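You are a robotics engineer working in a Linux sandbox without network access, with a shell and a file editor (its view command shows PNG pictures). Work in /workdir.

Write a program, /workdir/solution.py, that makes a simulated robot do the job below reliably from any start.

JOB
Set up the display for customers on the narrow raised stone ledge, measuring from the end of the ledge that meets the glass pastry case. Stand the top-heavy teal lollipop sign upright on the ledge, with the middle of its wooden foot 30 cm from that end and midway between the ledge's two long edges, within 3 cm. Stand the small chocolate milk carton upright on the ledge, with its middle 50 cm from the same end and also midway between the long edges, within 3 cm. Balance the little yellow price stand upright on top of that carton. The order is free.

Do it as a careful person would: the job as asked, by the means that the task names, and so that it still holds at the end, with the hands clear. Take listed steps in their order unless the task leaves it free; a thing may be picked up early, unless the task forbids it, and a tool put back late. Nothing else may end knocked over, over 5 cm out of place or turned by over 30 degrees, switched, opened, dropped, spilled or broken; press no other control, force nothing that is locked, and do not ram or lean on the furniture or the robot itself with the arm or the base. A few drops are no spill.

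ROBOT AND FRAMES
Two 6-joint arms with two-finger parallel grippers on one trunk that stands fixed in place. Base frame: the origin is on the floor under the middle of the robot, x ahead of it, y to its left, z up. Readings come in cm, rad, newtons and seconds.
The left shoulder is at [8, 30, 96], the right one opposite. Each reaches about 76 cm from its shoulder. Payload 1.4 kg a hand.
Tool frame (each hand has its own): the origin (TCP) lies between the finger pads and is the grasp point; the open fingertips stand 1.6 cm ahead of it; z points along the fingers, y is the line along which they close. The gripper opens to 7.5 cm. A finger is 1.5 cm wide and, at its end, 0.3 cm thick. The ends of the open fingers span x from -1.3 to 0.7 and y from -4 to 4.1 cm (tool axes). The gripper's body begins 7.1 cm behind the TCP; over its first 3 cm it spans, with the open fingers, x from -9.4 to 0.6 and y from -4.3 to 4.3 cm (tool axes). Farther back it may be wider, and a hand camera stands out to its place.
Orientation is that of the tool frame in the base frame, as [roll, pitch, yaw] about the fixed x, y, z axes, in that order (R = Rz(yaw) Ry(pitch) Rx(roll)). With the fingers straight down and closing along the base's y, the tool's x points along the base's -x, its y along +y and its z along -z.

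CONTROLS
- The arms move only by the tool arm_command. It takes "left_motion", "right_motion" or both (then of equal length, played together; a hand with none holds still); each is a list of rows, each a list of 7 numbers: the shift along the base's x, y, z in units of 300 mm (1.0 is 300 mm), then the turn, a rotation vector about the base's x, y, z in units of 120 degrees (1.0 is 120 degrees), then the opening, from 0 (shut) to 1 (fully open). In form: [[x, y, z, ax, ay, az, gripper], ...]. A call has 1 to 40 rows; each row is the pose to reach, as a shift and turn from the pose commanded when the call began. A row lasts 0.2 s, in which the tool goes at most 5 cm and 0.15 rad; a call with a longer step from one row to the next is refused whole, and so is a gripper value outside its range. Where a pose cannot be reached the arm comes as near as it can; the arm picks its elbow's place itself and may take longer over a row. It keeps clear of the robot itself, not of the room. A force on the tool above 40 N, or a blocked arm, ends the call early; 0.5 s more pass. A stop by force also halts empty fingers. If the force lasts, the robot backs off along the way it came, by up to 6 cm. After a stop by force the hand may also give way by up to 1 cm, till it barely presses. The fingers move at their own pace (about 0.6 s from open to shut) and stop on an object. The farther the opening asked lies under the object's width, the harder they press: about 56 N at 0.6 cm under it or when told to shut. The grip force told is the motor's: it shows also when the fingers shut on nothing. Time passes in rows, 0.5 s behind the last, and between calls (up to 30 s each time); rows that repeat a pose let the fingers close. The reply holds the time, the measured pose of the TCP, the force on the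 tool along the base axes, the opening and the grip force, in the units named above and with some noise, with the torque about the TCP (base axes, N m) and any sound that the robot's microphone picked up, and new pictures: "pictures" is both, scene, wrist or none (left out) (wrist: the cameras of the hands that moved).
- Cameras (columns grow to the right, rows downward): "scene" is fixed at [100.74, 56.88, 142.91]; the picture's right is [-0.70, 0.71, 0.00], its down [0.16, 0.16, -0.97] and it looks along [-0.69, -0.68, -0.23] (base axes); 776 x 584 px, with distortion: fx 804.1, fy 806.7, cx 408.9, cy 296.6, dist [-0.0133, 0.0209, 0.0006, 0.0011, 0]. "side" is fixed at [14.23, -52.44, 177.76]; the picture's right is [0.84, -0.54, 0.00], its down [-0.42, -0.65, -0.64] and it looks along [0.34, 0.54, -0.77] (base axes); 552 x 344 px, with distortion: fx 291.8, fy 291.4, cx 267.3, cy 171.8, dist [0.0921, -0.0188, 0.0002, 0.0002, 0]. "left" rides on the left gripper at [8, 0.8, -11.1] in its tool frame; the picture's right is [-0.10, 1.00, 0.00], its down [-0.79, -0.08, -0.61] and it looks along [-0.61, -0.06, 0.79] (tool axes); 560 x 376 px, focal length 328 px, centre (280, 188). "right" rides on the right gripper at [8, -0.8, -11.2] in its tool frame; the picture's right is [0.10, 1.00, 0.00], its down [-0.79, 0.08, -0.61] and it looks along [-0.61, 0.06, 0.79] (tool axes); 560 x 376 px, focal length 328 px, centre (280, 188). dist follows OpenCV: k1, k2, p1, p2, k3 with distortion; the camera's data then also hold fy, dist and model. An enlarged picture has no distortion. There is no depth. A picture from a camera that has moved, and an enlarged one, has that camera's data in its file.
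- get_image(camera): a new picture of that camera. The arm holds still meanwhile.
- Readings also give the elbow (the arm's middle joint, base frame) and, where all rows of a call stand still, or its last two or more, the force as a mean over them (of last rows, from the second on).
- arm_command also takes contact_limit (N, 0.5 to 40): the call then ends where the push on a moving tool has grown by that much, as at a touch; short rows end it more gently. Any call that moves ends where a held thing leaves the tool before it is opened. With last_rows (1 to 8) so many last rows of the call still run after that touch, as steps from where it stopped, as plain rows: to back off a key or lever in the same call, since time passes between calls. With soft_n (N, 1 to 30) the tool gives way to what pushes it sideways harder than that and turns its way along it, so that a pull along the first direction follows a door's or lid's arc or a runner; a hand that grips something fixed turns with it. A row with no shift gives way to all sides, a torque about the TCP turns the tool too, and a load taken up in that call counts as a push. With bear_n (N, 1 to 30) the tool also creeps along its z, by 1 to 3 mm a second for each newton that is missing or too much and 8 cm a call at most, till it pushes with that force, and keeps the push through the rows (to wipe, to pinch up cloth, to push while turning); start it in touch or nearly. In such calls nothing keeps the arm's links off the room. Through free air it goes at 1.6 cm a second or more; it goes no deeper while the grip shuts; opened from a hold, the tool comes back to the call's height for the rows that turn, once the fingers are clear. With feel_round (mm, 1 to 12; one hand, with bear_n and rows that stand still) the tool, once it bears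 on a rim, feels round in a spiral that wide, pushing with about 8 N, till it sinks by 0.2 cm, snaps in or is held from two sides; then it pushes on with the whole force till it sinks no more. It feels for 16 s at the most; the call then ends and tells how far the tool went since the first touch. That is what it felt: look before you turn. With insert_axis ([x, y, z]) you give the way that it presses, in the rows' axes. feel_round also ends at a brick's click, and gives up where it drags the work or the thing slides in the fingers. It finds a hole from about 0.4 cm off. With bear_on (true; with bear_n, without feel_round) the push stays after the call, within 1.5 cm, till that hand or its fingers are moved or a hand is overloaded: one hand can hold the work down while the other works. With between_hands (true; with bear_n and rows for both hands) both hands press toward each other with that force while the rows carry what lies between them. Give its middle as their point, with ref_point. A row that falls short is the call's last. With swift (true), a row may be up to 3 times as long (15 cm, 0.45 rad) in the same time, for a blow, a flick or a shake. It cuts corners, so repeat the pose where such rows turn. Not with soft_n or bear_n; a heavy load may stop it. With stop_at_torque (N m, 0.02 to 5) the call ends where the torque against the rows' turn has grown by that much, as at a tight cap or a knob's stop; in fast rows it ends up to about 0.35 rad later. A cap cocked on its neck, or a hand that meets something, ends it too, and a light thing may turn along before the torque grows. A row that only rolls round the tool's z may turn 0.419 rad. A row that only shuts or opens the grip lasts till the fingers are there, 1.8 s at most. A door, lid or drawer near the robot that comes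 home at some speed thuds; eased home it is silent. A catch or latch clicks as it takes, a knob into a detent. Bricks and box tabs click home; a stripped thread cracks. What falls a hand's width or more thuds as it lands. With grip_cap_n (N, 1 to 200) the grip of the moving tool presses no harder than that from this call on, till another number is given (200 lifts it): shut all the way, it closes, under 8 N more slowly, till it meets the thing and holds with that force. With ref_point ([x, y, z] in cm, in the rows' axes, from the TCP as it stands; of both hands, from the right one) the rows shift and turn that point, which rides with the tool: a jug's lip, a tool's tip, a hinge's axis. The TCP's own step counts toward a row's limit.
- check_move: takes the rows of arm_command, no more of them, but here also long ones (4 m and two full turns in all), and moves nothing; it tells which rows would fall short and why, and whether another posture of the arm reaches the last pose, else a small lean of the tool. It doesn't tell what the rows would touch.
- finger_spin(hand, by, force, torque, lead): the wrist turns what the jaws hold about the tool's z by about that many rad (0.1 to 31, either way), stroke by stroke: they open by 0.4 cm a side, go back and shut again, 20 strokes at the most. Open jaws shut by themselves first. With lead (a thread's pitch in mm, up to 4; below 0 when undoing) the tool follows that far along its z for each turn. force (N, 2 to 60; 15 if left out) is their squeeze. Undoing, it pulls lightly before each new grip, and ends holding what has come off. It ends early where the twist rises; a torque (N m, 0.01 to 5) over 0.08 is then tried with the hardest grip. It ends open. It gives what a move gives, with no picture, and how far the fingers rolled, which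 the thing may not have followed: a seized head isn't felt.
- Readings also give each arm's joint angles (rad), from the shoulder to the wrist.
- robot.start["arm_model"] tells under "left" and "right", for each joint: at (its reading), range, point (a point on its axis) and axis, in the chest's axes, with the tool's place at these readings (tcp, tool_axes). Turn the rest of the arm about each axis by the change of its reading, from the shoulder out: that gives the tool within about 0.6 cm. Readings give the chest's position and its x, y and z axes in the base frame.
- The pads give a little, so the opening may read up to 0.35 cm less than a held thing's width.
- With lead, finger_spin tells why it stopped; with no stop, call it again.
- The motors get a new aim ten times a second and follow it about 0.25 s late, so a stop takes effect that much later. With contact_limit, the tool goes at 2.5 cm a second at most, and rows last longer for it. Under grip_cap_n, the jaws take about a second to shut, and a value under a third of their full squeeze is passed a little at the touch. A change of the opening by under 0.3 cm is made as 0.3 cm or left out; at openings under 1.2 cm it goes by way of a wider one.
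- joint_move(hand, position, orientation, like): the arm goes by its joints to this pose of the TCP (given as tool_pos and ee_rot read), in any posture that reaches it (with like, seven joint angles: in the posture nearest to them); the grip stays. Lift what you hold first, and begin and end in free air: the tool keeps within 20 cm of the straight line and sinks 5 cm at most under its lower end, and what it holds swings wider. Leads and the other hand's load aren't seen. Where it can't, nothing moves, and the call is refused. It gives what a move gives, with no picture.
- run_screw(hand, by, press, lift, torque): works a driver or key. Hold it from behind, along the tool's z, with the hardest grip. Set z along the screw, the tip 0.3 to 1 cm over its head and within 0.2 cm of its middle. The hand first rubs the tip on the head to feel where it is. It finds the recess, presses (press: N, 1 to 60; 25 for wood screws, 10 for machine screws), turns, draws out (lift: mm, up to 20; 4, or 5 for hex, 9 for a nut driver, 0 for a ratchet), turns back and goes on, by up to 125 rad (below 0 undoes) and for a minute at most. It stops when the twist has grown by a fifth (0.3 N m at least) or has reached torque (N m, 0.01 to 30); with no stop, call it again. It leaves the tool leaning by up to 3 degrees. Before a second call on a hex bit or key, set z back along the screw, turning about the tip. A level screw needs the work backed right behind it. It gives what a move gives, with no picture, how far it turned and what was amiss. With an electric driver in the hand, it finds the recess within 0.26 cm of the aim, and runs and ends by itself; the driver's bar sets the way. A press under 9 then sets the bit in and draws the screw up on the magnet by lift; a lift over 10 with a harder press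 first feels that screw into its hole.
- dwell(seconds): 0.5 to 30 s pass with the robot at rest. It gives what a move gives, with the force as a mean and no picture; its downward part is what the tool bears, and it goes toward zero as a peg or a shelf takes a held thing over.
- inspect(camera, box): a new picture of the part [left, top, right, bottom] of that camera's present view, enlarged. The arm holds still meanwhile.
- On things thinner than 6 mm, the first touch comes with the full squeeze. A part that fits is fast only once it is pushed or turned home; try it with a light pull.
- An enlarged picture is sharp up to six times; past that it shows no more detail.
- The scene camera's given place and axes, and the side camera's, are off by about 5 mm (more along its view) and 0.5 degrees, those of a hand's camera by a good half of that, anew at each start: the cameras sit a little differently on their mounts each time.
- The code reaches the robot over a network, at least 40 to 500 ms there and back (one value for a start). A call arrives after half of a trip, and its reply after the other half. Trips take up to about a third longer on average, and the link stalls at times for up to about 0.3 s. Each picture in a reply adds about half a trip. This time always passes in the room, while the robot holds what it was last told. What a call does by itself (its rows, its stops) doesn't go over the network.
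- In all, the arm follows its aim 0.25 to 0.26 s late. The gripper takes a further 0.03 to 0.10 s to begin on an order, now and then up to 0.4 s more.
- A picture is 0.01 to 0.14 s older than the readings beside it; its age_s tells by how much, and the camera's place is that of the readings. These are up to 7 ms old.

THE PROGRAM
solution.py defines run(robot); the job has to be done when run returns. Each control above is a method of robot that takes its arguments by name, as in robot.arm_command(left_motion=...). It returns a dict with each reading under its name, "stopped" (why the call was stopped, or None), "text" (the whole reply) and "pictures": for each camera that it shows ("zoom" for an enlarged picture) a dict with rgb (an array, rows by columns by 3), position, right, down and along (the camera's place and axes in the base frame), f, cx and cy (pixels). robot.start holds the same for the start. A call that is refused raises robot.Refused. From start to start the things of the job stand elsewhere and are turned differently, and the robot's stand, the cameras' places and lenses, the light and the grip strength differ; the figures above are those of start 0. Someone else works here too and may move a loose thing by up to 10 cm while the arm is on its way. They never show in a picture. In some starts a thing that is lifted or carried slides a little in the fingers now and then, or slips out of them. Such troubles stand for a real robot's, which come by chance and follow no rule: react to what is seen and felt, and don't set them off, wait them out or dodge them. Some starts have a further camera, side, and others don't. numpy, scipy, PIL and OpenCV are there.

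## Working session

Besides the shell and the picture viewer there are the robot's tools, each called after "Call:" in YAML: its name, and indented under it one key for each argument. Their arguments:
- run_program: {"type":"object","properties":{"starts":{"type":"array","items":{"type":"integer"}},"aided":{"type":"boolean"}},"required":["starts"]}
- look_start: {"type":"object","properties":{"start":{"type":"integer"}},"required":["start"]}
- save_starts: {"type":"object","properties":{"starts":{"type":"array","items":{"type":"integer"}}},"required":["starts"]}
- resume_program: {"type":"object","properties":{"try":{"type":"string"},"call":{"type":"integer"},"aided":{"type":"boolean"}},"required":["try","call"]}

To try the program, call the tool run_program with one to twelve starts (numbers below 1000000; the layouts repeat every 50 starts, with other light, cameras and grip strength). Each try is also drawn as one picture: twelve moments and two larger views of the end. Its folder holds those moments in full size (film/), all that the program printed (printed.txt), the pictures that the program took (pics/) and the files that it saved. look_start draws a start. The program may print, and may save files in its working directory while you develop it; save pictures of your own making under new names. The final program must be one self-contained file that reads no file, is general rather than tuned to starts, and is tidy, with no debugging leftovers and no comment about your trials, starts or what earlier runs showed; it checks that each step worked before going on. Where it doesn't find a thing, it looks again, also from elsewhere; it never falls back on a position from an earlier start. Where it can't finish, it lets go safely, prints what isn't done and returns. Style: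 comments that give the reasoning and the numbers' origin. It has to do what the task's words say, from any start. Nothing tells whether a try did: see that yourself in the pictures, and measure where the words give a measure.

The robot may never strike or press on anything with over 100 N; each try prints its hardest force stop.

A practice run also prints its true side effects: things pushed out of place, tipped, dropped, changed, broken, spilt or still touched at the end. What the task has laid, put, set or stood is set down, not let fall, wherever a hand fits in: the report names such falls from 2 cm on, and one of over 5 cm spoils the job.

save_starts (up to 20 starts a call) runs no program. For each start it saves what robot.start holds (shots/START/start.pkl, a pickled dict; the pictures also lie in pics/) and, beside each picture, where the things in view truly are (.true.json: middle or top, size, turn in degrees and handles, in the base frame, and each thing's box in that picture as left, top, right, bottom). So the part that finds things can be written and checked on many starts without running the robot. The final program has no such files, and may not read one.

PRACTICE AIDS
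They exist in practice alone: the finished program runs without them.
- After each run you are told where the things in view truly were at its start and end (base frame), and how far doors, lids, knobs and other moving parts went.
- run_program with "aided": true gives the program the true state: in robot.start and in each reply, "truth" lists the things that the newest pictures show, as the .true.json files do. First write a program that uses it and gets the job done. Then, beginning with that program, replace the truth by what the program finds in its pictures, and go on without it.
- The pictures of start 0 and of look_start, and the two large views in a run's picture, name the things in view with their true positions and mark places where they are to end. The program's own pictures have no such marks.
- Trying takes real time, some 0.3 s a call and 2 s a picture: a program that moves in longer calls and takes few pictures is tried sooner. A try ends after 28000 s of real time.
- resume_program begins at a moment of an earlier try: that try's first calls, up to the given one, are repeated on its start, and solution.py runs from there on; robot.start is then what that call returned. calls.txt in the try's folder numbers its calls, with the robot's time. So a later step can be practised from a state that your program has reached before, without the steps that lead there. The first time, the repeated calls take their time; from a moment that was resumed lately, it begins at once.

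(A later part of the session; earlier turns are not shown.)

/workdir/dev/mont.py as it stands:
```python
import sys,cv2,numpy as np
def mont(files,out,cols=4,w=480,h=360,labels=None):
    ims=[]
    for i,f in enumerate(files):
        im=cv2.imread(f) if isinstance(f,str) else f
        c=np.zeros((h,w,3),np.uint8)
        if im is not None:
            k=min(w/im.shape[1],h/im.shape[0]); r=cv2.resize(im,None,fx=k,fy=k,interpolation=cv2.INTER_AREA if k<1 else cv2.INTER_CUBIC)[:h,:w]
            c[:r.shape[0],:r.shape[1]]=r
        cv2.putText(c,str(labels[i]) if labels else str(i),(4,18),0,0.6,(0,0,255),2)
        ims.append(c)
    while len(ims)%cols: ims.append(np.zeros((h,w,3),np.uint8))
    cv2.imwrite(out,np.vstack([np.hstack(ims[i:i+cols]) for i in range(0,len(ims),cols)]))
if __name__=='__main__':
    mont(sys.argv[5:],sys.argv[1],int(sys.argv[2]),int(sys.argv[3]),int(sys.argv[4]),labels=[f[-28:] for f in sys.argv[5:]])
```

```bash
cd /workdir/dev/src; wc -l *.py; cat 10_base.py 40_hand.py
```

```text
  189 10_base.py
   93 20_see.py
  184 30_plan.py
   93 40_hand.py
   90 90_aided.py
  649 total
import numpy as np
import cv2
from scipy.spatial.transform import Rotation

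# ----------------------------------------------------------------------------
# Measures (cm). Sizes of the things and the counter were measured on enlarged
# pictures; where anything stands is always taken from the cameras.
# ----------------------------------------------------------------------------
GOAL_FROM_END = {"sign": 30.0, "carton": 50.0}      # from the job's words
LEDGE_WIDTH, LEDGE_THICK = 14.0, 2.5
FRONT_SETBACK = 8.3      # the orange front lies so far behind the ledge's near edge
END_OVERHANG = 0.4       # and the stone ends so far beyond the orange front
CARTON_HEIGHT = 8.5
FULL_OPENING = 7.5

# Boxes (low corner, high corner) in a thing's own frame: origin in the middle
# of its foot, x along its long side, z up.
PARTS = {
    "sign": [((-4.0, -3.2, 0.0), (4.0, 3.2, 0.6)),          # foot plate
             ((-1.8, -1.75, 0.6), (1.8, 1.75, 2.9)),        # block
             ((-0.5, -0.5, 2.9), (0.5, 0.5, 11.3)),         # round post
             ((-6.2, -0.5, 11.3), (6.2, 0.15, 24.9))],      # board, teal towards -y
    "carton": [((-3.0, -2.0, 0.0), (3.0, 2.0, CARTON_HEIGHT))],
    "stand": [((-3.4, -0.6, 0.0), (3.4, 0.6, 3.2))],
}
UP = np.array([0.0, 0.0, 1.0])


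def turn(vector):
    """Rotation matrices of rotation vectors, for any leading shape."""
    vector = np.asarray(vector, float)
    matrices = Rotation.from_rotvec(vector.reshape(-1, 3)).as_matrix()
    return matrices.reshape(vector.shape[:-1] + (3, 3))


def turn_vector(matrix):
    vectors = Rotation.from_matrix(matrix.reshape(-1, 3, 3)).as_rotvec()
    return vectors.reshape(matrix.shape[:-2] + (3,))


def spin(yaw):
    return turn(np.multiply.outer(yaw, UP))


def flip(matrix):
    return np.swapaxes(matrix, -1, -2)


def apply(matrix, vector):
    return np.einsum("...ij,...j->...i", matrix, vector)


def wrap(angle, period=2 * np.pi):
    return (angle + period / 2) % period - period / 2


def tool_axes(heading, dip):
    """Fingers pointing along `heading`, `dip` below level, and closing level."""
    level = np.array([[0.0, 0, 1], [0, 1, 0], [-1, 0, 0]])
    return spin(heading) @ turn(np.multiply.outer(dip, [0.0, 1, 0])) @ level


class Thing:
    """A thing's kind, the place of its foot's middle and its axes."""

    def __init__(self, kind, place, axes):
        self.kind, self.place, self.axes = kind, np.array(place, float), axes

    @property
    def yaw(self):
        return np.arctan2(self.axes[1, 0], self.axes[0, 0])

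    def boxes(self):
        """(centre, axes, half size) of each part."""
        return [(self.place + self.axes @ np.add(low, high) / 2, self.axes, np.subtract(high, low) / 2)
                for low, high in PARTS[self.kind]]


class Ledge:
    """The ledge runs along y: x of its near edge, y of its end, z of its top."""

    def __init__(self, near, end, top):
        self.near, self.end, self.top = near, end, top

    def spot(self, from_end):
        return np.array([self.near + LEDGE_WIDTH / 2, self.end + from_end, self.top])

    def boxes(self):
        near, end, top = self.near, self.end, self.top
        spans = [((near, end, top - LEDGE_THICK), (near + LEDGE_WIDTH, end + 200, top)),
                 ((near + FRONT_SETBACK, end, 0), (near + 80, end + 200, top - 1)),    # counter and crockery
                 ((near + LEDGE_WIDTH + 4, end, 0), (near + 80, end + 200, top + 25)),  # till and machines
                 ((near - 2, end - 100, 0), (near + 80, end, top + 35))]                # pastry case
        return [(np.add(low, high) / 2, np.eye(3), np.subtract(high, low) / 2) for low, high in spans]


def clearance(centres, radii, boxes):
    """Smallest gap between spheres (..., n, 3) and boxes, for each leading index."""
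    gap = np.full(centres.shape[:-2], 99.0)
    for centre, axes, half in boxes:
        beyond = np.abs((centres - centre) @ axes) - half
        distance = np.linalg.norm(np.maximum(beyond, 0), axis=-1) + np.minimum(beyond.max(-1), 0)
        gap = np.minimum(gap, (distance - radii).min(-1))
    return gap


def chain(start, end, count):
    return np.linspace(np.array(start, float), np.array(end, float), count)


def hand_spheres(opening):
    """The hand as spheres (x, y, z, radius) in the tool frame, from its data sheet and pictures."""
    rows = [chain((-1.5, 0, -11.3, 0.8), (7.5, 0, -12, 0.8), 7),        # camera rod
            chain((8.75, -0.9, -12.2, 1.85), (8.75, 0.9, -12.2, 1.85), 2),   # camera, on either side
            chain((-4.4, 0, -10, 3.2), (-4.4, 0, -17, 3.4), 3)]         # grip and roll motors
    for x in np.linspace(-8.2, -0.6, 4):                                # finger rails
        rows.append(chain((x, -3.4, -7.9, 1.6), (x, 3.4, -7.9, 1.6), 4))
    for side in (-1, 1):
        def finger(x, z, radius, out=0.0):
            return x, side * (opening / 2 + radius + out), z, radius
        rows += [chain(finger(0.4, 1.3, 0.3), finger(0.0, -5.6, 0.6), 9),       # lower edge
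                 chain(finger(-1.0, 1.3, 0.3), finger(-3.6, -2.4, 0.6), 6),     # upper edge
                 chain(finger(-3.6, -2.4, 0.6), finger(-8.7, -5.9, 0.8), 6),
                 chain(finger(-0.5, -1.5, 0.5), finger(-0.4, -5.7, 1.0, 0.9), 5),   # outer rib
                 chain(finger(-0.4, -5.9, 1.0, 0.9), finger(-8.6, -6.0, 0.9, 0.9), 6)]
    return np.vstack(rows)


class Arm:
    """Kinematics of one arm, for many postures at once."""

    JOINTS = [0, 1, 3, 4, 5, 6]     # the third of the seven readings is no joint
    # Kept from each joint's limits (rad). At the elbow, 0.4 leaves 1 cm of reach for corrections.
    RESERVE = np.array([0.1, 0.1, 0.4, 0.06, 0.15, 0.05])

    def __init__(self, model, chest):
        self.zero = np.array(model["at"])[self.JOINTS]
        self.limits = np.array(model["range"])[self.JOINTS]
        self.points = np.array(model["point"])[self.JOINTS] + chest
        self.axes = np.array(model["axis"])[self.JOINTS]
        self.axes /= np.linalg.norm(self.axes, axis=1, keepdims=True)
        self.tcp = np.array(model["tcp"]) + chest
        self.tool = Rotation.from_matrix(np.array(model["tool_axes"]).T).as_matrix()

    def forward(self, joints):
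        """Tool place and axes, and each joint's point and axis."""
        axes, shift, points, directions = np.eye(3), np.zeros(joints.shape[:-1] + (3,)), [], []
        for i in range(6):
            point = apply(axes, self.points[i]) + shift
            axes = axes @ turn(np.multiply.outer(joints[..., i] - self.zero[i], self.axes[i]))
            shift = point - apply(axes, self.points[i])
            points.append(point)
            directions.append(apply(axes, self.axes[i]))
        return apply(axes, self.tcp) + shift, axes @ self.tool, np.stack(points, -2), np.stack(directions, -2)

    def jacobian(self, joints):
        place, axes, points, directions = self.forward(joints)
        return place, axes, flip(np.concatenate([np.cross(directions, place[..., None, :] - points), directions], -1))

    def inverse(self, place, axes, reserve=1.0):
        """Elbow-up joint angles for tool poses, and whether each pose is reached."""
        place = np.asarray(place, float)
        joints = np.broadcast_to([0, 0.3, 1.2, 0.3, np.pi / 2, 0], place.shape[:-1] + (6,)).copy()
        wrist = place - apply(axes, [4.4, 0, 16.7]) - self.points[0]
        joints[..., 0] = np.arctan2(wrist[..., 1], wrist[..., 0]) * self.axes[0, 2]
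        weight = np.array([1, 1, 1, 20, 20, 20.0])      # a radian counts as 20 cm
        low, high = self.limits[:, 0] + reserve * self.RESERVE, self.limits[:, 1] - reserve * self.RESERVE
        for _ in range(16):
            now, now_axes, jac = self.jacobian(joints)
            error = np.concatenate([place - now, turn_vector(axes @ flip(now_axes))], -1) * weight
            jac = jac * weight[:, None]
            step = np.linalg.solve(flip(jac) @ jac + 0.3 * np.eye(6), flip(jac) @ error[..., None])[..., 0]
            step *= np.minimum(1, 0.5 / (np.abs(step).max(-1, keepdims=True) + 1e-9))
            joints = np.clip(joints + step, low, high)
        return joints, np.linalg.norm(error, axis=-1) < 0.05

    def slack(self, joints):
        """How far the tightest joint is from its reserve (rad)."""
        return (np.minimum(joints - self.limits[:, 0], self.limits[:, 1] - joints) - self.RESERVE).min(-1)

    def spheres(self, joints, extra):
        """Centres and radii of forearm, wrist and the tool-frame spheres `extra`."""
        place, axes, points, _ = self.forward(joints)
        elbow, pitch, motor = points[..., 2, :], points[..., 3, :], points[..., 4, :]
        wrist = place - apply(axes, [4.4, 0, 16.7])
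        links = [elbow + (pitch - elbow) * share for share in np.linspace(0, 1, 6)]
        links += [(pitch + wrist) / 2, motor, wrist + 1.7 * (motor - wrist)]
        hand = place[..., None, :] + extra[:, :3] @ flip(axes)
        return np.concatenate([np.stack(links, -2), hand], -2), np.r_[np.full(len(links), 4.3), extra[:, 3]]


def free_route(arm, start, end, opening, boxes):
    """Poses of a clear way between two poses: straight if possible, else drawn back from the ledge."""
    hand = hand_spheres(opening)

    def drawn_back(pose, by, rise):
        return pose[0] + [-by, 0, rise], pose[1]

    best, best_gap = None, -9
    options = [[]] + [[drawn_back(start, a, up), drawn_back(end, b, up)]
                      for up in (0, 4) for a, b in ((0, 6), (6, 0), (6, 6), (12, 6), (6, 12), (12, 12), (18, 18))]
    for vias in options:
        joints, reached = arm.inverse(*through([start] + vias + [end]), reserve=0.0)
        gap = clearance(*arm.spheres(joints, hand), boxes)
        spare = gap.min() - min(2.0, gap[0], gap[-1]) - 0.5 * (~reached).sum()
        if spare > -0.15:
            return vias + [end]
        if spare > best_gap:
            best, best_gap = vias + [end], spare
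    print('route poor', best_gap)
    return best


class Hand:
    def __init__(self, robot, name):
        self.robot, self.name, start = robot, name, robot.start
        self.arm = Arm(start["arm_model"][name], np.array(start["chest position"]))
        self.read(start)
        self.opening, self.aim = FULL_OPENING, self.pose
        picture = start["pictures"][name]
        self.lens = self.axes.T @ (picture["position"] - self.place)
        self.lens_axes = self.axes.T @ np.column_stack([picture[k] for k in ("right", "down", "along")])

    def read(self, reply):
        self.place = np.array(reply[self.name + "_tool_pos"], float)
        self.axes = Rotation.from_euler("xyz", reply[self.name + "_ee_rot"]).as_matrix()
        self.joints = np.array(reply[self.name + "_joint angles"], float)[Arm.JOINTS]
        self.width = reply[self.name + "_width"]
        self.force = np.array(reply[self.name + "_force"], float)
        self.reply = reply

    @property
    def pose(self):
        return self.place, self.axes

    def play(self, places, axes, openings=None, **options):
        openings = np.full(len(places), self.opening) if openings is None else openings
        for first in range(0, len(places), 40):
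            part = slice(first, first + 40)
            rows = np.c_[(places[part] - self.aim[0]) / 30, turn_vector(axes[part] @ self.aim[1].T) / (2 * np.pi / 3),
                         np.clip(openings[part] / FULL_OPENING, 0, 1)]
            self.read(self.robot.arm_command(**{self.name + "_motion": rows.tolist()}, **options))
            if self.reply["stopped"]:
                print("   STOP", self.name, self.reply["stopped"], self.reply['clock'], self.place, self.width)
                self.aim = self.pose
                return False
            self.aim = places[part][-1], axes[part][-1]
        return True

    def go(self, poses, step=3.0, angle=0.1, **options):
        places, axes = through([self.aim] + list(poses), step=step, angle=angle)
        return self.play(places[1:], axes[1:], **options)

    def nudge(self, pose, step=0.6, angle=0.03, **options):
        return self.go([(self.aim[0] + pose[0] - self.place, pose[1] @ self.axes.T @ self.aim[1])], step, angle, **options)

    def settle(self, pose, within=0.12, tries=4):
        for i in range(tries):
            if np.linalg.norm(pose[0] - self.place) < within:
                break
            if not self.nudge(pose): return False
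        return True

    def jaws(self, opening, rows=4, **options):
        openings = np.r_[np.linspace(min(self.width, FULL_OPENING), opening, rows + 1)[1:], opening]
        self.opening = opening
        return self.play(np.tile(self.aim[0], (len(openings), 1)), np.tile(self.aim[1], (len(openings), 1, 1)), openings, **options)


def view_pose(hand, target, headings, boxes, off_axis, distances, elevation, opening):
    """A reachable, clear pose from which the camera sees `target` so many rad off the fingers' line."""
    grid = np.meshgrid(np.arange(len(headings)), distances, np.radians([5, 10, 15, 20, 25, 30]), indexing="ij")
    index, distance, slope = (g.ravel() for g in grid)
    heading = np.array([h for h, _ in headings])[index]
    axes = tool_axes(heading, slope + off_axis)
    places = target - distance[:, None] * tool_axes(heading, slope)[:, :, 2] - apply(axes, hand.lens * [1, 0, 1])
    joints, reached = hand.arm.inverse(places, axes)
    gap = clearance(*hand.arm.spheres(joints, hand_spheres(opening)), boxes)
    cost = np.array([c for _, c in headings])[index] + (distance - distances[0]) / 5 + 6 * np.abs(slope - elevation)
    cost[~reached | (gap < 2.5)] = np.inf
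    best = np.argmin(cost)
    return (places[best], axes[best]) if np.isfinite(cost[best]) else None
```

```bash
cd /workdir/dev/src; cat 30_plan.py 90_aided.py
```

```text
# ----------------------------------------------------------------------------
# Planning
# ----------------------------------------------------------------------------
class Style:
    """How one kind of thing is taken."""

    def __init__(self, dips, heights, sides, slant, back, rise, force):
        self.dips, self.heights, self.sides, self.slant = np.radians(dips), heights, sides, np.radians(slant)
        self.back, self.rise, self.force = back, rise, force


STYLES = {
    "sign": Style(dips=[8, 14, 20], heights=[6.5, 7.7], sides=[(90, 1.0, 4.5, 0)], slant=[-10, 0, 10],
                  back=7.0, rise=0.0, force=45),
    "carton": Style(dips=[10, 17, 24, 31, 38], heights=[5.2, 6.2],
                    sides=[(0, 4.0, 7.5, 0), (180, 4.0, 7.5, 0), (90, 6.0, 7.5, 1.5), (-90, 6.0, 7.5, 1.5)],
                    slant=[-8, 0, 8], back=6.5, rise=3.0, force=10),
    "stand": Style(dips=[14, 20, 26, 32, 37, 42], heights=[2.5],
                   sides=[(0, 0.3, 5.0, 0), (180, 0.3, 5.0, 0)], slant=[-40, -30, -20, -10, 0, 10, 20, 30, 40],
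                   back=4.0, rise=4.0, force=8),
}
MARGIN = 0.6


def between(first, second, step=2.0, angle=0.08):
    """Poses along the straight way between two poses, both ends included."""
    vector = turn_vector(second[1] @ first[1].T)
    count = int(max(np.linalg.norm(second[0] - first[0]) / step, np.linalg.norm(vector) / angle)) + 2
    share = np.linspace(0, 1, count)[:, None]
    return first[0] + share * (second[0] - first[0]), turn(share * vector) @ first[1]


def through(poses, **steps):
    legs = [between(a, b, **steps) for a, b in zip(poses, poses[1:])]
    return (np.concatenate([legs[0][0][:1]] + [leg[0][1:] for leg in legs]),
            np.concatenate([legs[0][1][:1]] + [leg[1][1:] for leg in legs]))


def thing_spheres(thing, pose):
    """A held thing as spheres in the frame of the tool at `pose`."""
    rows = []
    for centre, axes, half in thing.boxes():
        grid = np.meshgrid(*[np.linspace(-h, h, int(h) + 2) for h in half])
        rows.append((centre + np.stack(grid, -1).reshape(-1, 3) @ axes.T - pose[0]) @ pose[1])
    rows = np.vstack(rows)
    return np.c_[rows, np.zeros(len(rows))]


def backed_off(place, axes, back, rise):
    ahead = axes[..., :, 2] * [1, 1, 0]
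    return place - back * ahead / np.linalg.norm(ahead, axis=-1, keepdims=True) + rise * UP


def all_boxes(things):
    return [box for thing in things for box in thing.boxes()]


def rate_grips(arm, style, opening, places, axes, boxes):
    """Cost of coming to each grip pose and leaving it with open fingers; infinite where that fails."""
    start = backed_off(places, axes, style.back, style.rise)
    way = np.stack([places + share * (start - places) for share in np.linspace(0, 1, 5)] + [places + 1.5 * UP], 1)
    joints, reached = arm.inverse(way, np.broadcast_to(axes[:, None], way.shape + (3,)))
    gap = clearance(*arm.spheres(joints[:, :5], hand_spheres(opening)), boxes).min(1)
    cost = 3 * np.maximum(0, 1.6 - gap) + 4 * np.maximum(0, 0.25 - arm.slack(joints).min(1))
    return np.where(reached.all(1) & (gap > MARGIN), cost, np.inf)


class Transfer:
    aside = False

    def __init__(self, **fields):
        self.__dict__.update(fields)


def carry_way(arm, pick, put, load, width, fixed, loose):
    """The lowest clear way from `pick` to `put` with a load, as a list of poses."""
    hand = hand_spheres(width)
    floor = max(pick[0][2], put[0][2])
    for lift in (2.0, 3.5, 5.2, 7.0, 10.5):
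        for pull in (0.0, 3.0):
            poses = [pick] + [(np.array([p[0] - pull, p[1], floor + lift]), a) for p, a in (pick, put)] + [put]
            way = through(poses)
            joints, reached = arm.inverse(*way, reserve=0.6)
            if not reached.all():
                continue
            centres = way[0][:, None] + load[:, :3] @ flip(way[1])
            aloft = way[0][:, 2] > floor + lift - 0.01
            if (clearance(*arm.spheres(joints, hand), fixed + loose).min() > MARGIN
                    and clearance(centres[aloft], load[:, 3], loose).min() > 1.8):
                return poses
    return None


def plan_transfer(arms, ledge, thing, goal, others, put_headings=np.radians(np.arange(-70, 71, 10.0))):
    """Ways to take `thing` to the place `goal` with one hand, the best first."""
    style, fixed, loose = STYLES[thing.kind], ledge.boxes(), all_boxes(others)
    options = []
    for name, arm in arms.items():
        for side, width, opening, side_cost in style.sides:
            grid = np.meshgrid(style.slant, style.dips, style.heights, indexing="ij")
            slant, dip, height = (g.ravel() for g in grid)
            heading = wrap(thing.yaw + np.radians(side) + slant)
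            if np.abs(heading).min() > 1.7:
                continue
            own = thing.boxes()[3:]         # the sign's board, which the hand passes under
            axes = tool_axes(heading, dip)
            places = thing.place + np.outer(height, UP)
            cost = rate_grips(arm, style, opening, places, axes, fixed + loose + own)
            cost += side_cost + (slant / 0.3) ** 2 * (1 if thing.kind == "stand" else 4) + 0.5 * np.abs(dip - style.dips[-2])
            for i in np.argsort(cost):
                if np.isfinite(cost[i]):
                    options.append((cost[i], name, width, opening, side, slant[i], dip[i], height[i], (places[i], axes[i])))
    ends, found = {}, []
    for cost, name, width, opening, side, slant, dip, height, pick in options:
        heading = thing.yaw + np.radians(side) + slant
        key = name, dip, height, opening, slant if thing.kind == "sign" else 0
        if key not in ends:
            headings = np.array([slant]) if thing.kind == "sign" else put_headings
            axes = tool_axes(headings, np.full(len(headings), dip))
            places = np.tile(goal + height * UP, (len(headings), 1))
            own = Thing("sign", goal, spin(-np.pi / 2)).boxes()[3:] if thing.kind == "sign" else []
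            ends[key] = headings, places, axes, rate_grips(arms[name], style, opening, places, axes, fixed + loose + own)
        headings, places, axes, end_cost = ends[key]
        total = cost + end_cost + 0.3 * np.abs(wrap(headings - heading))
        for j in np.argsort(total)[:3]:
            if np.isfinite(total[j]):
                found.append(Transfer(cost=total[j], hand=name, width=width, opening=opening, side=np.radians(side),
                                      slant=slant, dip=dip, height=height, pick=pick, put=(places[j], axes[j])))
    for plan in sorted(found, key=lambda plan: plan.cost)[:30]:
        # Closing fingers swing the carton and the stand square to their pads; the round post stays as it is.
        held = thing if thing.kind == "sign" else Thing(thing.kind, thing.place, spin(thing.yaw + plan.slant))
        plan.load = thing_spheres(held, plan.pick)
        plan.way = carry_way(arms[plan.hand], plan.pick, plan.put, plan.load, plan.width, fixed, loose)
        if plan.way:
            plan.kind, plan.goal = thing.kind, goal
            plan.result = Thing(thing.kind, goal, plan.put[1] @ plan.pick[1].T @ held.axes)
            return plan
    return None


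def goal_of(kind, ledge, things):
    return things["carton"].place + CARTON_HEIGHT * UP if kind == "stand" else ledge.spot(GOAL_FROM_END[kind])


def crowds(thing, others):
    """Whether a thing would stand within 1.5 cm of another."""
    spheres = thing_spheres(thing, (np.zeros(3), np.eye(3)))
    return clearance(spheres[:, :3], spheres[:, 3], all_boxes(others)) < 1.5


def next_transfer(arms, ledge, things, todo):
    """The next move: the first open step if it and the one after go well, else one that makes them easier."""
    steps = todo[:1] if todo[0] == "sign" else todo

    def others(state, kind):
        return [thing for name, thing in state.items() if name != kind]

    def outlook(state):
        state, total, first = dict(state), 0.0, None
        for kind in steps:
            plan = plan_transfer(arms, ledge, state[kind], goal_of(kind, ledge, state), others(state, kind))
            if plan is None or (kind != "stand" and crowds(plan.result, others(state, kind))):
                return total + (40 if first else 80), first
            total, first, state[kind] = total + max(0, plan.cost - 3.5), first or plan, plan.result
        return total, first

    best_cost, best = outlook(things)
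    for kind in reversed(todo):
        here = things[kind].place * [1, 1, 0] + ledge.top * UP
        spots = [ledge.spot(GOAL_FROM_END["carton"] + along) + [across, 0, 0]
                 for along in (12, 16, 21, 27, 34, 41, -9) for across in (0, -2.5)]
        for spot in sorted(spots + [here], key=lambda spot: np.linalg.norm(spot - here)):
            for heading in np.radians([-30, 30, 0] if kind == "stand" else [0]):
                if best_cost < 1.5 or (best and best.kind == kind and best_cost < 4.0 and best.aside):
                    return best
                aside = plan_transfer(arms, ledge, things[kind], spot, others(things, kind), heading + np.radians([-10.0, 0, 10]))
                if aside is None or crowds(aside.result, others(things, kind)):
                    continue
                cost = 1.0 + max(0, aside.cost - 3.5) + outlook({**things, kind: aside.result})[0]
                if cost < best_cost:
                    best_cost, best, aside.aside = cost, aside, True
    return best


import pickle
LOG = []
NAMES = {'sign': 'lollipop sign', 'carton': 'chocolate milk carton', 'stand': 'price stand'}
TR = {}
def note(r):
    for t in r.get('truth', []): TR[t['name']] = t
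def snap(hand, tag, target=None, half=None):
    if target is None: r = hand.robot.get_image(camera=hand.name)
    else:
        c = (target - hand.place - hand.axes @ hand.lens) @ hand.axes @ hand.lens_axes
        u, v = 328 * c[:2] / c[2] + [280, 188]; w = min(270, 328 * half / c[2]); h = w * 376 / 560
        u = np.clip(u, w, 560 - w); v = np.clip(v, h, 376 - h)
        r = hand.robot.inspect(camera=hand.name, box=[int(u - w), int(v - h), int(u + w), int(v + h)])
    note(r)
    LOG.append(dict(tag=tag, hand=hand.name, pic=list(r['pictures'].values())[0], place=hand.place, axes=hand.axes, joints=hand.joints, width=hand.width, truth=dict(TR), seen=[t['name'] for t in r.get('truth', [])]))
def world():
    return {k: Thing(k, TR[n]['centre'][:2] + [TR[n]['foot_top_z'][0]], spin(np.radians(TR[n]['yaw']))) for k, n in NAMES.items()}
def show(k): t = TR[NAMES[k]]; return f"{t['centre']} yaw {t['yaw']} tilt {t['tilt']}"
def hd(P): return np.arctan2(P[1][1, 2], P[1][0, 2])
def home(h): return np.array([27, 28 if h.name == 'left' else -28, 115.]), tool_axes(0, np.radians(50))
def travel(h, pose, ledge): h.go(free_route(h.arm, h.pose, pose, h.opening, ledge.boxes() + all_boxes(world().values())))
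def watch(h, target, ledge, tag):
    b = np.arctan2(target[1] - home(h)[0][1], target[0] - 12)
    P = view_pose(h, target, [(b + a, abs(a) * 3) for a in (-.3, -.15, 0, .15, .3)], ledge.boxes() + all_boxes(world().values()), np.radians(24), [42, 46, 50], np.radians(10), 7.5)
    if np.linalg.norm(P[0] - h.place) > 2: travel(h, P, ledge)
    snap(h, tag); snap(h, tag + ' zoom', target, 11)
def inspect_thing(h, k, heading, ledge, tag):
    W = world(); t = W[k]; target = t.place + UP * {'sign': 6, 'carton': 4.2, 'stand': 1.6}[k]
    hs = [(heading + a, abs(a) * 2 + (8 if k == 'stand' and abs(np.sin(heading + a - t.yaw)) < 0.45 else 0)) for a in np.radians(np.arange(-60, 61, 10))]
    P = view_pose(h, target, hs, ledge.boxes() + all_boxes(W.values()), np.radians({'sign': 30, 'carton': 27, 'stand': 22}[k]), [23, 26, 29, 33], np.radians(18), 7.5)
    h.opening = 7.5; travel(h, P, ledge); snap(h, tag)
    if k == 'stand': snap(h, tag + ' zoom', target, 7)
def transfer(hands, ledge, p):
    k = p.kind; st = STYLES[k]; W = world(); goal = p.goal
    h = hands[p.hand]; o = hands['left' if p.hand == 'right' else 'right']
    print(k, '*' * p.aside, show(k), f'{p.hand} c{p.cost:.1f} w{p.width} slant {np.degrees(p.slant):.0f} dip {np.degrees(p.dip):.0f} az {np.degrees(hd(p.pick)):.0f}>{np.degrees(hd(p.put)):.0f}')
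    def moved(where):
        for n in W:
            if np.linalg.norm(world()[n].place - W[n].place) > 0.5: print('  MOVED at', where, n, W[n].place, '->', show(n), h.reply['clock']); return True
    if np.linalg.norm(o.place - home(o)[0]) > 2: travel(o, home(o), ledge)
    inspect_thing(h, k, hd(p.pick), ledge, k + ' look')
    if moved('look'): return
    pre = backed_off(*p.pick, st.back, st.rise), p.pick[1]
    h.opening = p.opening; travel(h, pre, ledge); h.settle(pre, 0.25); snap(h, k + ' pre')
    if moved('pre'): return
    h.nudge(p.pick, 1.0); h.settle(p.pick); snap(h, k + ' at')
    if moved('grip'): h.go([pre]); return
    h.jaws(p.width + 1.2 if p.width + 1.2 < p.opening else p.opening, grip_cap_n=st.force); h.jaws(0, rows=6); note(h.robot.get_image(camera=h.name))
    w = h.width; out = f'  w {h.width} f {h.reply[h.name + "_grip_force"]} {show(k)}'
    ok = h.nudge(p.way[1], 0.8) and h.settle(p.way[1], 0.4); snap(h, k + ' lifted'); out += f' | up w {h.width} {show(k)}'
    ok = ok and h.nudge(p.way[2], 1.5, 0.06) and h.settle(p.way[2], 0.3); snap(h, k + ' over'); print(out, f'| over w {h.width} {show(k)}')
    if not ok:
        h.jaws(p.opening); h.go([(backed_off(*h.pose, 8, 3), h.axes)]); inspect_thing(h, k, hd(h.pose), ledge, k + ' dropped'); print('  dropped', show(k)); return
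    hover = p.put[0] + 1.3 * UP, p.put[1]
    h.nudge(hover); 
    if k == 'stand' and not p.aside: watch(o, goal + 1.0 * UP, ledge, k + ' watch')
    zs = []
    for i in range(12):
        z = h.place[2]; h.go([(h.aim[0] - 0.35 * UP, h.aim[1])], 0.18); zs.append(round(h.place[2] - p.put[0][2], 2))
        if z - h.place[2] < 0.1 and h.aim[0][2] < p.put[0][2] - 0.1: break
    snap(h, k + ' down'); print('  down', *zs, 'aim', (h.aim[0] - p.put[0]).round(1), h.width, show(k))
    h.go([(np.r_[h.aim[0][:2], h.place[2] - 0.1], h.aim[1])], 0.3)
    h.jaws(p.width + 0.3, rows=2); h.jaws(p.width + 1.0, rows=4); h.jaws(p.opening)
    h.go([(backed_off(*p.put, st.back, st.rise), p.put[1])], step=1.0)
    inspect_thing(h, k, hd(p.put), ledge, k + ' after'); print('  after', show(k), 'goal', goal)
def run(robot):
    note(robot.start); hands = {n: Hand(robot, n) for n in ('left', 'right')}
    try:
        for n, ys in (('right', (-48, -18)), ('left', (2, 27))):
            h = hands[n]; x, y, z = h.place; h.opening = 0
            h.go([(np.array([min(x, 26), y, z]), h.axes), (np.array([min(x, 26), y, max(z, 100)]), tool_axes(0, np.radians(80))), home(h)])
            for y in ys:
                h.go([(np.array([29, y, 116.]), tool_axes(0, np.radians(52)))]); snap(h, 'survey')
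            print('shut', h.width, end=' ')
            h.opening = 7.5; h.go([home(h)])
        l = TR["customers' ledge"]['top']; ledge = Ledge(l[0] - 7, l[1] - 95, 104.5)
        for it in range(9):
            W = world()
            if any(TR[n]['tilt'] > 10 for n in NAMES.values()): print('FALLEN'); break
            todo = [k for k in W if np.linalg.norm(W[k].place - goal_of(k, ledge, W)) > 2]
            if 'carton' in todo and 'stand' not in todo: todo.append('stand')
            if not todo: print('DONE'); break
            p = next_transfer({n: h.arm for n, h in hands.items()}, ledge, W, todo)
            if p is None: print('no plan'); break
            transfer(hands, ledge, p)
        for h in hands.values(): travel(h, home(h), ledge)
    finally:
        pickle.dump(LOG, open('log.pkl', 'wb'))
```

```bash
cd /workdir/dev; cat src/20_see.py; cat lib.py vl.py geo.py; ls /workdir/runs
```

```text
# ----------------------------------------------------------------------------
# Seeing
# ----------------------------------------------------------------------------
class View:
    """A hand camera's picture with the camera's place and axes (columns right, down, along)."""

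    def __init__(self, picture, place, axes, hand_outline):
        self.rgb = np.ascontiguousarray(picture["rgb"], dtype=np.uint8)
        self.focal, self.centre = picture["f"], np.array([picture["cx"], picture["cy"]]) - 0.5
        self.place, self.axes = place, axes
        self.free = np.ones(self.rgb.shape[:2], np.uint8)
        for points in hand_outline:     # in the camera's frame
            self.cover(points)

    def cover(self, points):
        hull = cv2.convexHull(np.round(self.pixels(points)).astype(np.int32))
        cv2.fillConvexPoly(self.free, hull, 0)
        cv2.polylines(self.free, [hull], True, 0, int(self.focal / 50))

    def pixels(self, local):
        return self.focal * local[..., :2] / np.maximum(local[..., 2:], 1.0) + self.centre

    def project(self, points):
        return self.pixels((points - self.place) @ self.axes)

    def rays(self, pixels):
        """Directions in the camera's frame."""
        return np.concatenate([(pixels - self.centre) / self.focal, np.ones(pixels.shape[:-1] + (1,))], -1)


def hand_outline(opening):
    """Convex pieces of the hand that its own camera sees, in the tool frame."""
    pieces = [np.array([[x, y, z] for x in (0.6, -9.4) for y in (-4.3, 4.3) for z in (-6.2, -7.5)])]
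    for side in (-1, 1):
        finger = np.array([[0.7, 0, 1.6], [0.7, 0.3, 1.6], [-1.3, 0, 1.6], [-1.3, 0.3, 1.6], [0.6, 0, -7.2], [0.6, 2.3, -5.0],
                           [0.6, 2.8, -6.3], [0.6, 2.6, -7.4], [-9.4, 0, -5.8], [-9.4, 2.6, -6.2]])
        pieces.append((finger + [0, opening / 2, 0]) * [1, side, 1])
    return pieces


def sample(image, pixels):
    """Values of a float picture at pixels of any leading shape; zero outside."""
    flat = pixels.reshape(-1, 2).astype(np.float32)
    padded = np.zeros((-(-len(flat) // 1024) * 1024, 2), np.float32)
    padded[:len(flat)] = np.clip(flat, -9, 9999)
    values = cv2.remap(image, padded.reshape(-1, 1024, 2), None, cv2.INTER_LINEAR)
    return values.reshape((-1,) + image.shape[2:])[:len(flat)].reshape(pixels.shape[:-1] + image.shape[2:])


def straight_edges(view):
    """Normals (camera frame) of the planes through long straight edges, with their directions' spread."""
    grey = cv2.cvtColor(view.rgb, cv2.COLOR_RGB2GRAY)
    blue = cv2.GaussianBlur(view.rgb.astype(np.float32), (0, 0), 0.8) + 8
    tint = np.clip(128 + 70 * np.log(blue[..., 0] / blue[..., 2]), 0, 255).astype(np.uint8)
    found = [cv2.createLineSegmentDetector().detect(image)[0] for image in (grey, tint)]
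    ends = np.concatenate([lines.reshape(-1, 2, 2) for lines in found if lines is not None] + [np.zeros((0, 2, 2))])
    length = np.linalg.norm(ends[:, 1] - ends[:, 0], axis=1)
    ends, length = ends[length > 18], length[length > 18]
    along = ends[:, :1] + (ends[:, 1:] - ends[:, :1]) * np.linspace(0.1, 0.9, 5)[:, None]
    free = sample(view.free.astype(np.float32), along).min(1) > 0.99
    rays = view.rays(ends[free])
    normals = np.cross(rays[:, 0], rays[:, 1])
    middles = rays.mean(1)
    unit = lambda v: v / np.linalg.norm(v, axis=-1, keepdims=True)
    return unit(normals), unit(middles), 0.002 + 0.25 / length[free], ends[free]


def level_by_edges(view, spread):
    normals, middles, sigma, ends = straight_edges(view)
    normals, middles = normals @ view.axes.T, middles @ view.axes.T
    weight = np.linalg.inv(spread)

    def misfit(correction):
        n, m = normals @ flip(turn(correction)), middles @ flip(turn(correction))
        return n, n / np.sqrt(np.maximum(1 - m ** 2, 0.1))

    seeds = np.random.default_rng(0).multivariate_normal(np.zeros(3), 1.5 * spread, 1500)
    off = np.abs(misfit(seeds)[1]).min(-1)
    votes = (np.minimum(0.012 / sigma, 3) * np.exp(-0.5 * (off / np.hypot(sigma, 0.012)) ** 2)).sum(1)
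    correction = seeds[np.argmax(votes - 0.5 * np.einsum("ni,ij,nj->n", seeds, weight, seeds))]
    for slack in (0.012, 0.008, 0.004, 0.002, 0, 0):
        n, off = misfit(correction)
        axis = np.abs(off).argmin(1)
        rows = np.arange(len(axis))
        width = np.hypot(sigma, slack)
        trust = 1 / (1 + (off[rows, axis] / width / 2) ** 2) ** 2 / width ** 2
        jac = np.cross(n, np.eye(3)[axis])
        normal = (jac.T * trust) @ jac + weight
        correction = correction - np.linalg.solve(normal, (jac.T * trust) @ n[rows, axis] + weight @ correction)
    view.dbg = ends, axis, trust * width ** 2
    return correction, np.linalg.inv(normal)
import pickle,sys,glob,time
from geo import load,truth
from mont import mont
for f in ('10_base','20_see'): exec(open(f'/workdir/dev/src/{f}.py').read())
np.set_printoptions(suppress=True,linewidth=200,precision=2)
def rawview(e):
    p=e['pic']; A=np.column_stack([p[k] for k in('right','down','along')]); A=Rotation.from_matrix(A).as_matrix(); pos=np.array(p['position'])
    return View(p,pos,A,[(e['place']+P@e['axes'].T-pos)@A for P in hand_outline(e['width'])])
import sys,pickle,re
from mont import mont
L=pickle.load(open(sys.argv[1]+'/log.pkl','rb')); pat=sys.argv[2] if len(sys.argv)>2 else '.'
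S=[(i,e) for i,e in enumerate(L) if re.search(pat,e['tag'])]
cols=int(sys.argv[3]) if len(sys.argv)>3 else 4; w=1880//cols if cols>3 else 560
mont([e['pic']['rgb'][::-1,:,::-1] for i,e in S],'/workdir/dev/m1.png',cols,w,w*376//560,[f"{i} {e['tag']} {e['hand'][0]}" for i,e in S])
import numpy as np, cv2, pickle, json, glob
def load(s): return pickle.load(open(f'/workdir/shots/{s}/start.pkl','rb'))
def truth(s):
    T={}
    for f in glob.glob(f'/workdir/shots/{s}/pics/*.true.json'):
        for t in json.load(open(f))['things']: T[t['name']]=t
    return T
def KD(p):
    K=np.array([[p['f'],0,p['cx']],[0,p.get('fy',p['f']),p['cy']],[0,0,1.]]); D=np.array(p.get('dist',[0,0,0,0,0]),float); return K,D
def Rm(p): return np.array([p['right'],p['down'],p['along']],float)
def proj(p,X):
    X=np.atleast_2d(np.array(X,float)); K,D=KD(p); c=(X-np.array(p['position']))@Rm(p).T
    return cv2.projectPoints(c,np.zeros(3),np.zeros(3),K,D)[0][:,0]
def ray(p,uv):
    K,D=KD(p); n=cv2.undistortPoints(np.array(uv,float).reshape(-1,1,2),K,D)[:,0]
    d=np.c_[n,np.ones(len(n))]@Rm(p); return d/np.linalg.norm(d,axis=1)[:,None]
def hit(p,uv,z):
    d=ray(p,uv); o=np.array(p['position']); return o+d*((z-o[2])/d[:,2])[:,None]
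def topview(p,z,x0,x1,y0,y1,k=8):
    xs=np.arange(x1,x0,-1/k); ys=np.arange(y1,y0,-1/k)
    X,Y=np.meshgrid(xs,ys,indexing='ij'); P=np.c_[X.ravel(),Y.ravel(),np.full(X.size,z)]
    uv=proj(p,P); front=(P-np.array(p['position']))@np.array(p['along'])>1; uv[~front]=-10
    uv=uv.reshape(*X.shape,2).astype(np.float32)
    return cv2.remap(p['rgb'],uv[...,0],uv[...,1],cv2.INTER_CUBIC)
def boxpts(c,size,yaw):
    a=np.radians(yaw); Rz=np.array([[np.cos(a),-np.sin(a),0],[np.sin(a),np.cos(a),0],[0,0,1]])
    s=np.array([[i,j,k] for i in(-.5,.5) for j in(-.5,.5) for k in(-.5,.5)])
    return np.array(c)+(s*size)@Rz.T
ED=[(0,1),(2,3),(4,5),(6,7),(0,2),(1,3),(4,6),(5,7),(0,4),(1,5),(2,6),(3,7)]
def seg(im,p,a,b,col,k=1):
    P=np.linspace(a,b,60); z=(P-p['position'])@p['along']; P=P[z>3]
    if len(P)>1: cv2.polylines(im,[np.clip((proj(p,P)+.5)*k*16-8,-1e6,1e6).astype(np.int32)],False,col,1,cv2.LINE_AA,4)
def drawbox(im,p,c,size,yaw,col,k=1):
    P=boxpts(c,size,yaw)
    for i,j in ED: seg(im,p,P[i],P[j],col,k)
def overlay(p,T,k=1):
    im=cv2.resize(p['rgb'],None,fx=k,fy=k,interpolation=cv2.INTER_CUBIC)
    for n,t in T.items():
        if n in('chocolate milk carton','price stand'): drawbox(im,p,t['centre'],t['size'],t['yaw'],(255,0,255),k)
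        if n=='lollipop sign':
            c=t['centre']; drawbox(im,p,[c[0],c[1],104.9],[7.8,6.4,.8],t['yaw'],(255,0,255),k); seg(im,p,[c[0],c[1],105],[c[0],c[1],129.4],(255,0,255),k)
        if n=="customers' ledge":
            c=t['top']; drawbox(im,p,[c[0]+.3,c[1]-95.2+60,103],[15,120,3],0,(0,255,0),k)
    return im
002_start1
003_start0
004_start1
004_start10
004_start3
004_start8
005_start4
005_start9
006_start0
006_start1
006_start12
006_start14
006_start2
006_start3
```

```bash
cd /workdir/runs/006_start0; ls; cat printed.txt; head -c 5000 calls.txt
```

```text
calls.txt
film
film.png
log.pkl
pics
printed.txt
solution.py
shut 0.0 shut 0.0 sign  [50.0, -18.2, 116.9] yaw -90.0 tilt 0 right c3.4 w1.0 slant 0 dip 8 az 0>0
  w 0.86 f 41.0 [50.1, -17.7, 117.2] yaw -92.0 tilt 5 | up w 0.86 [50.3, -17.8, 118.9] yaw -92.0 tilt 6 | over w 0.86 [51.2, -28.5, 119.1] yaw -91.0 tilt 4
  down 0.78 0.66 0.3 0.18 0.13 0.15 0.2 0.22 0.2 0.23 aim [-0.1 -0.1 -0.4] 0.86 [50.8, -28.6, 117.3] yaw -91.0 tilt 5
  after [51.5, -29.0, 116.9] yaw -91.0 tilt 0 goal [ 51.2 -28.8 104.5]
stand * [51.1, 0.5, 106.1] yaw 92.0 tilt 0 left c5.6 w0.3 slant 20 dip 37 az -68>-40
  MOVED at pre carton [ 51.3  14.8 104.5] -> [54.1, 14.6, 108.7] yaw 110.0 tilt 0 83.0
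stand * [51.1, 0.5, 106.1] yaw 92.0 tilt 0 left c4.8 w0.3 slant 20 dip 37 az -68>-40
  w 0.18 f 9.4 [51.0, 0.2, 106.1] yaw 114.0 tilt 1 | up w 0.18 [50.7, 0.4, 108.4] yaw 114.0 tilt 1 | over w 0.18 [51.1, 0.2, 107.9] yaw 141.0 tilt 0
  down 1.36 0.91 0.6 0.2 0.0 0.01 0.01 0.02 aim [ 0.5 -7.9 -0.3] 0.18 [51.2, 0.1, 106.2] yaw 141.0 tilt 2
  after [52.5, 1.8, 105.1] yaw 141.0 tilt 90 goal [ 51.1   0.5 104.5]
FALLEN
1 3.8 s arm_command
2 5.9 s arm_command
3 6.0 s get_image
4 8.9 s arm_command
5 9.0 s get_image
6 10.6 s arm_command
7 14.4 s arm_command
8 16.4 s arm_command
9 16.6 s get_image
10 19.1 s arm_command
11 19.2 s get_image
12 20.6 s arm_command
13 21.5 s arm_command
14 23.4 s arm_command
15 23.6 s get_image
16 26.1 s arm_command
17 26.9 s arm_command
18 27.1 s get_image
19 29.1 s arm_command
20 30.2 s arm_command
21 31.2 s arm_command
22 32.1 s arm_command
23 32.9 s arm_command
24 33.3 s get_image
25 35.0 s arm_command
26 37.3 s arm_command
27 37.5 s get_image
28 38.8 s arm_command
29 40.0 s arm_command
30 41.1 s arm_command
31 41.2 s get_image
32 43.5 s arm_command
33 44.6 s arm_command
34 44.7 s get_image
35 45.8 s arm_command
36 46.9 s arm_command
37 47.9 s arm_command
38 48.9 s arm_command
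39 50.0 s arm_command
40 51.0 s arm_command
41 52.0 s arm_command
42 53.1 s arm_command
43 54.1 s arm_command
44 55.1 s arm_command
45 56.7 s arm_command
46 56.8 s get_image
47 57.9 s arm_command
48 59.1 s arm_command
49 60.8 s arm_command
50 62.7 s arm_command
51 64.7 s arm_command
52 67.0 s arm_command
53 67.1 s get_image
54 70.3 s arm_command
55 73.0 s arm_command
56 73.1 s get_image
57 73.3 s inspect
58 76.5 s arm_command
59 79.9 s arm_command
60 81.2 s arm_command
61 82.1 s arm_command
62 83.0 s arm_command
63 83.1 s get_image
64 86.0 s arm_command
65 86.1 s get_image
66 86.3 s inspect
67 87.4 s arm_command
68 91.0 s arm_command
69 92.1 s arm_command
70 93.2 s arm_command
71 94.0 s arm_command
72 94.1 s get_image
73 96.0 s arm_command
74 97.3 s arm_command
75 98.1 s arm_command
76 98.2 s get_image
77 101.4 s arm_command
78 104.0 s arm_command
79 104.1 s get_image
80 105.5 s arm_command
81 105.6 s get_image
82 108.1 s arm_command
83 109.1 s arm_command
84 109.2 s get_image
85 110.1 s arm_command
86 111.2 s arm_command
87 112.2 s arm_command
88 113.3 s arm_command
89 114.3 s arm_command
90 115.4 s arm_command
91 116.4 s arm_command
92 117.5 s arm_command
93 118.5 s arm_command
94 118.7 s get_image
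95 119.7 s arm_command
96 122.3 s arm_command
97 123.9 s arm_command
98 125.8 s arm_command
99 128.8 s arm_command
100 130.7 s arm_command
101 130.8 s get_image
102 131.0 s inspect
103 133.9 s arm_command
104 134.8 s arm_command
```

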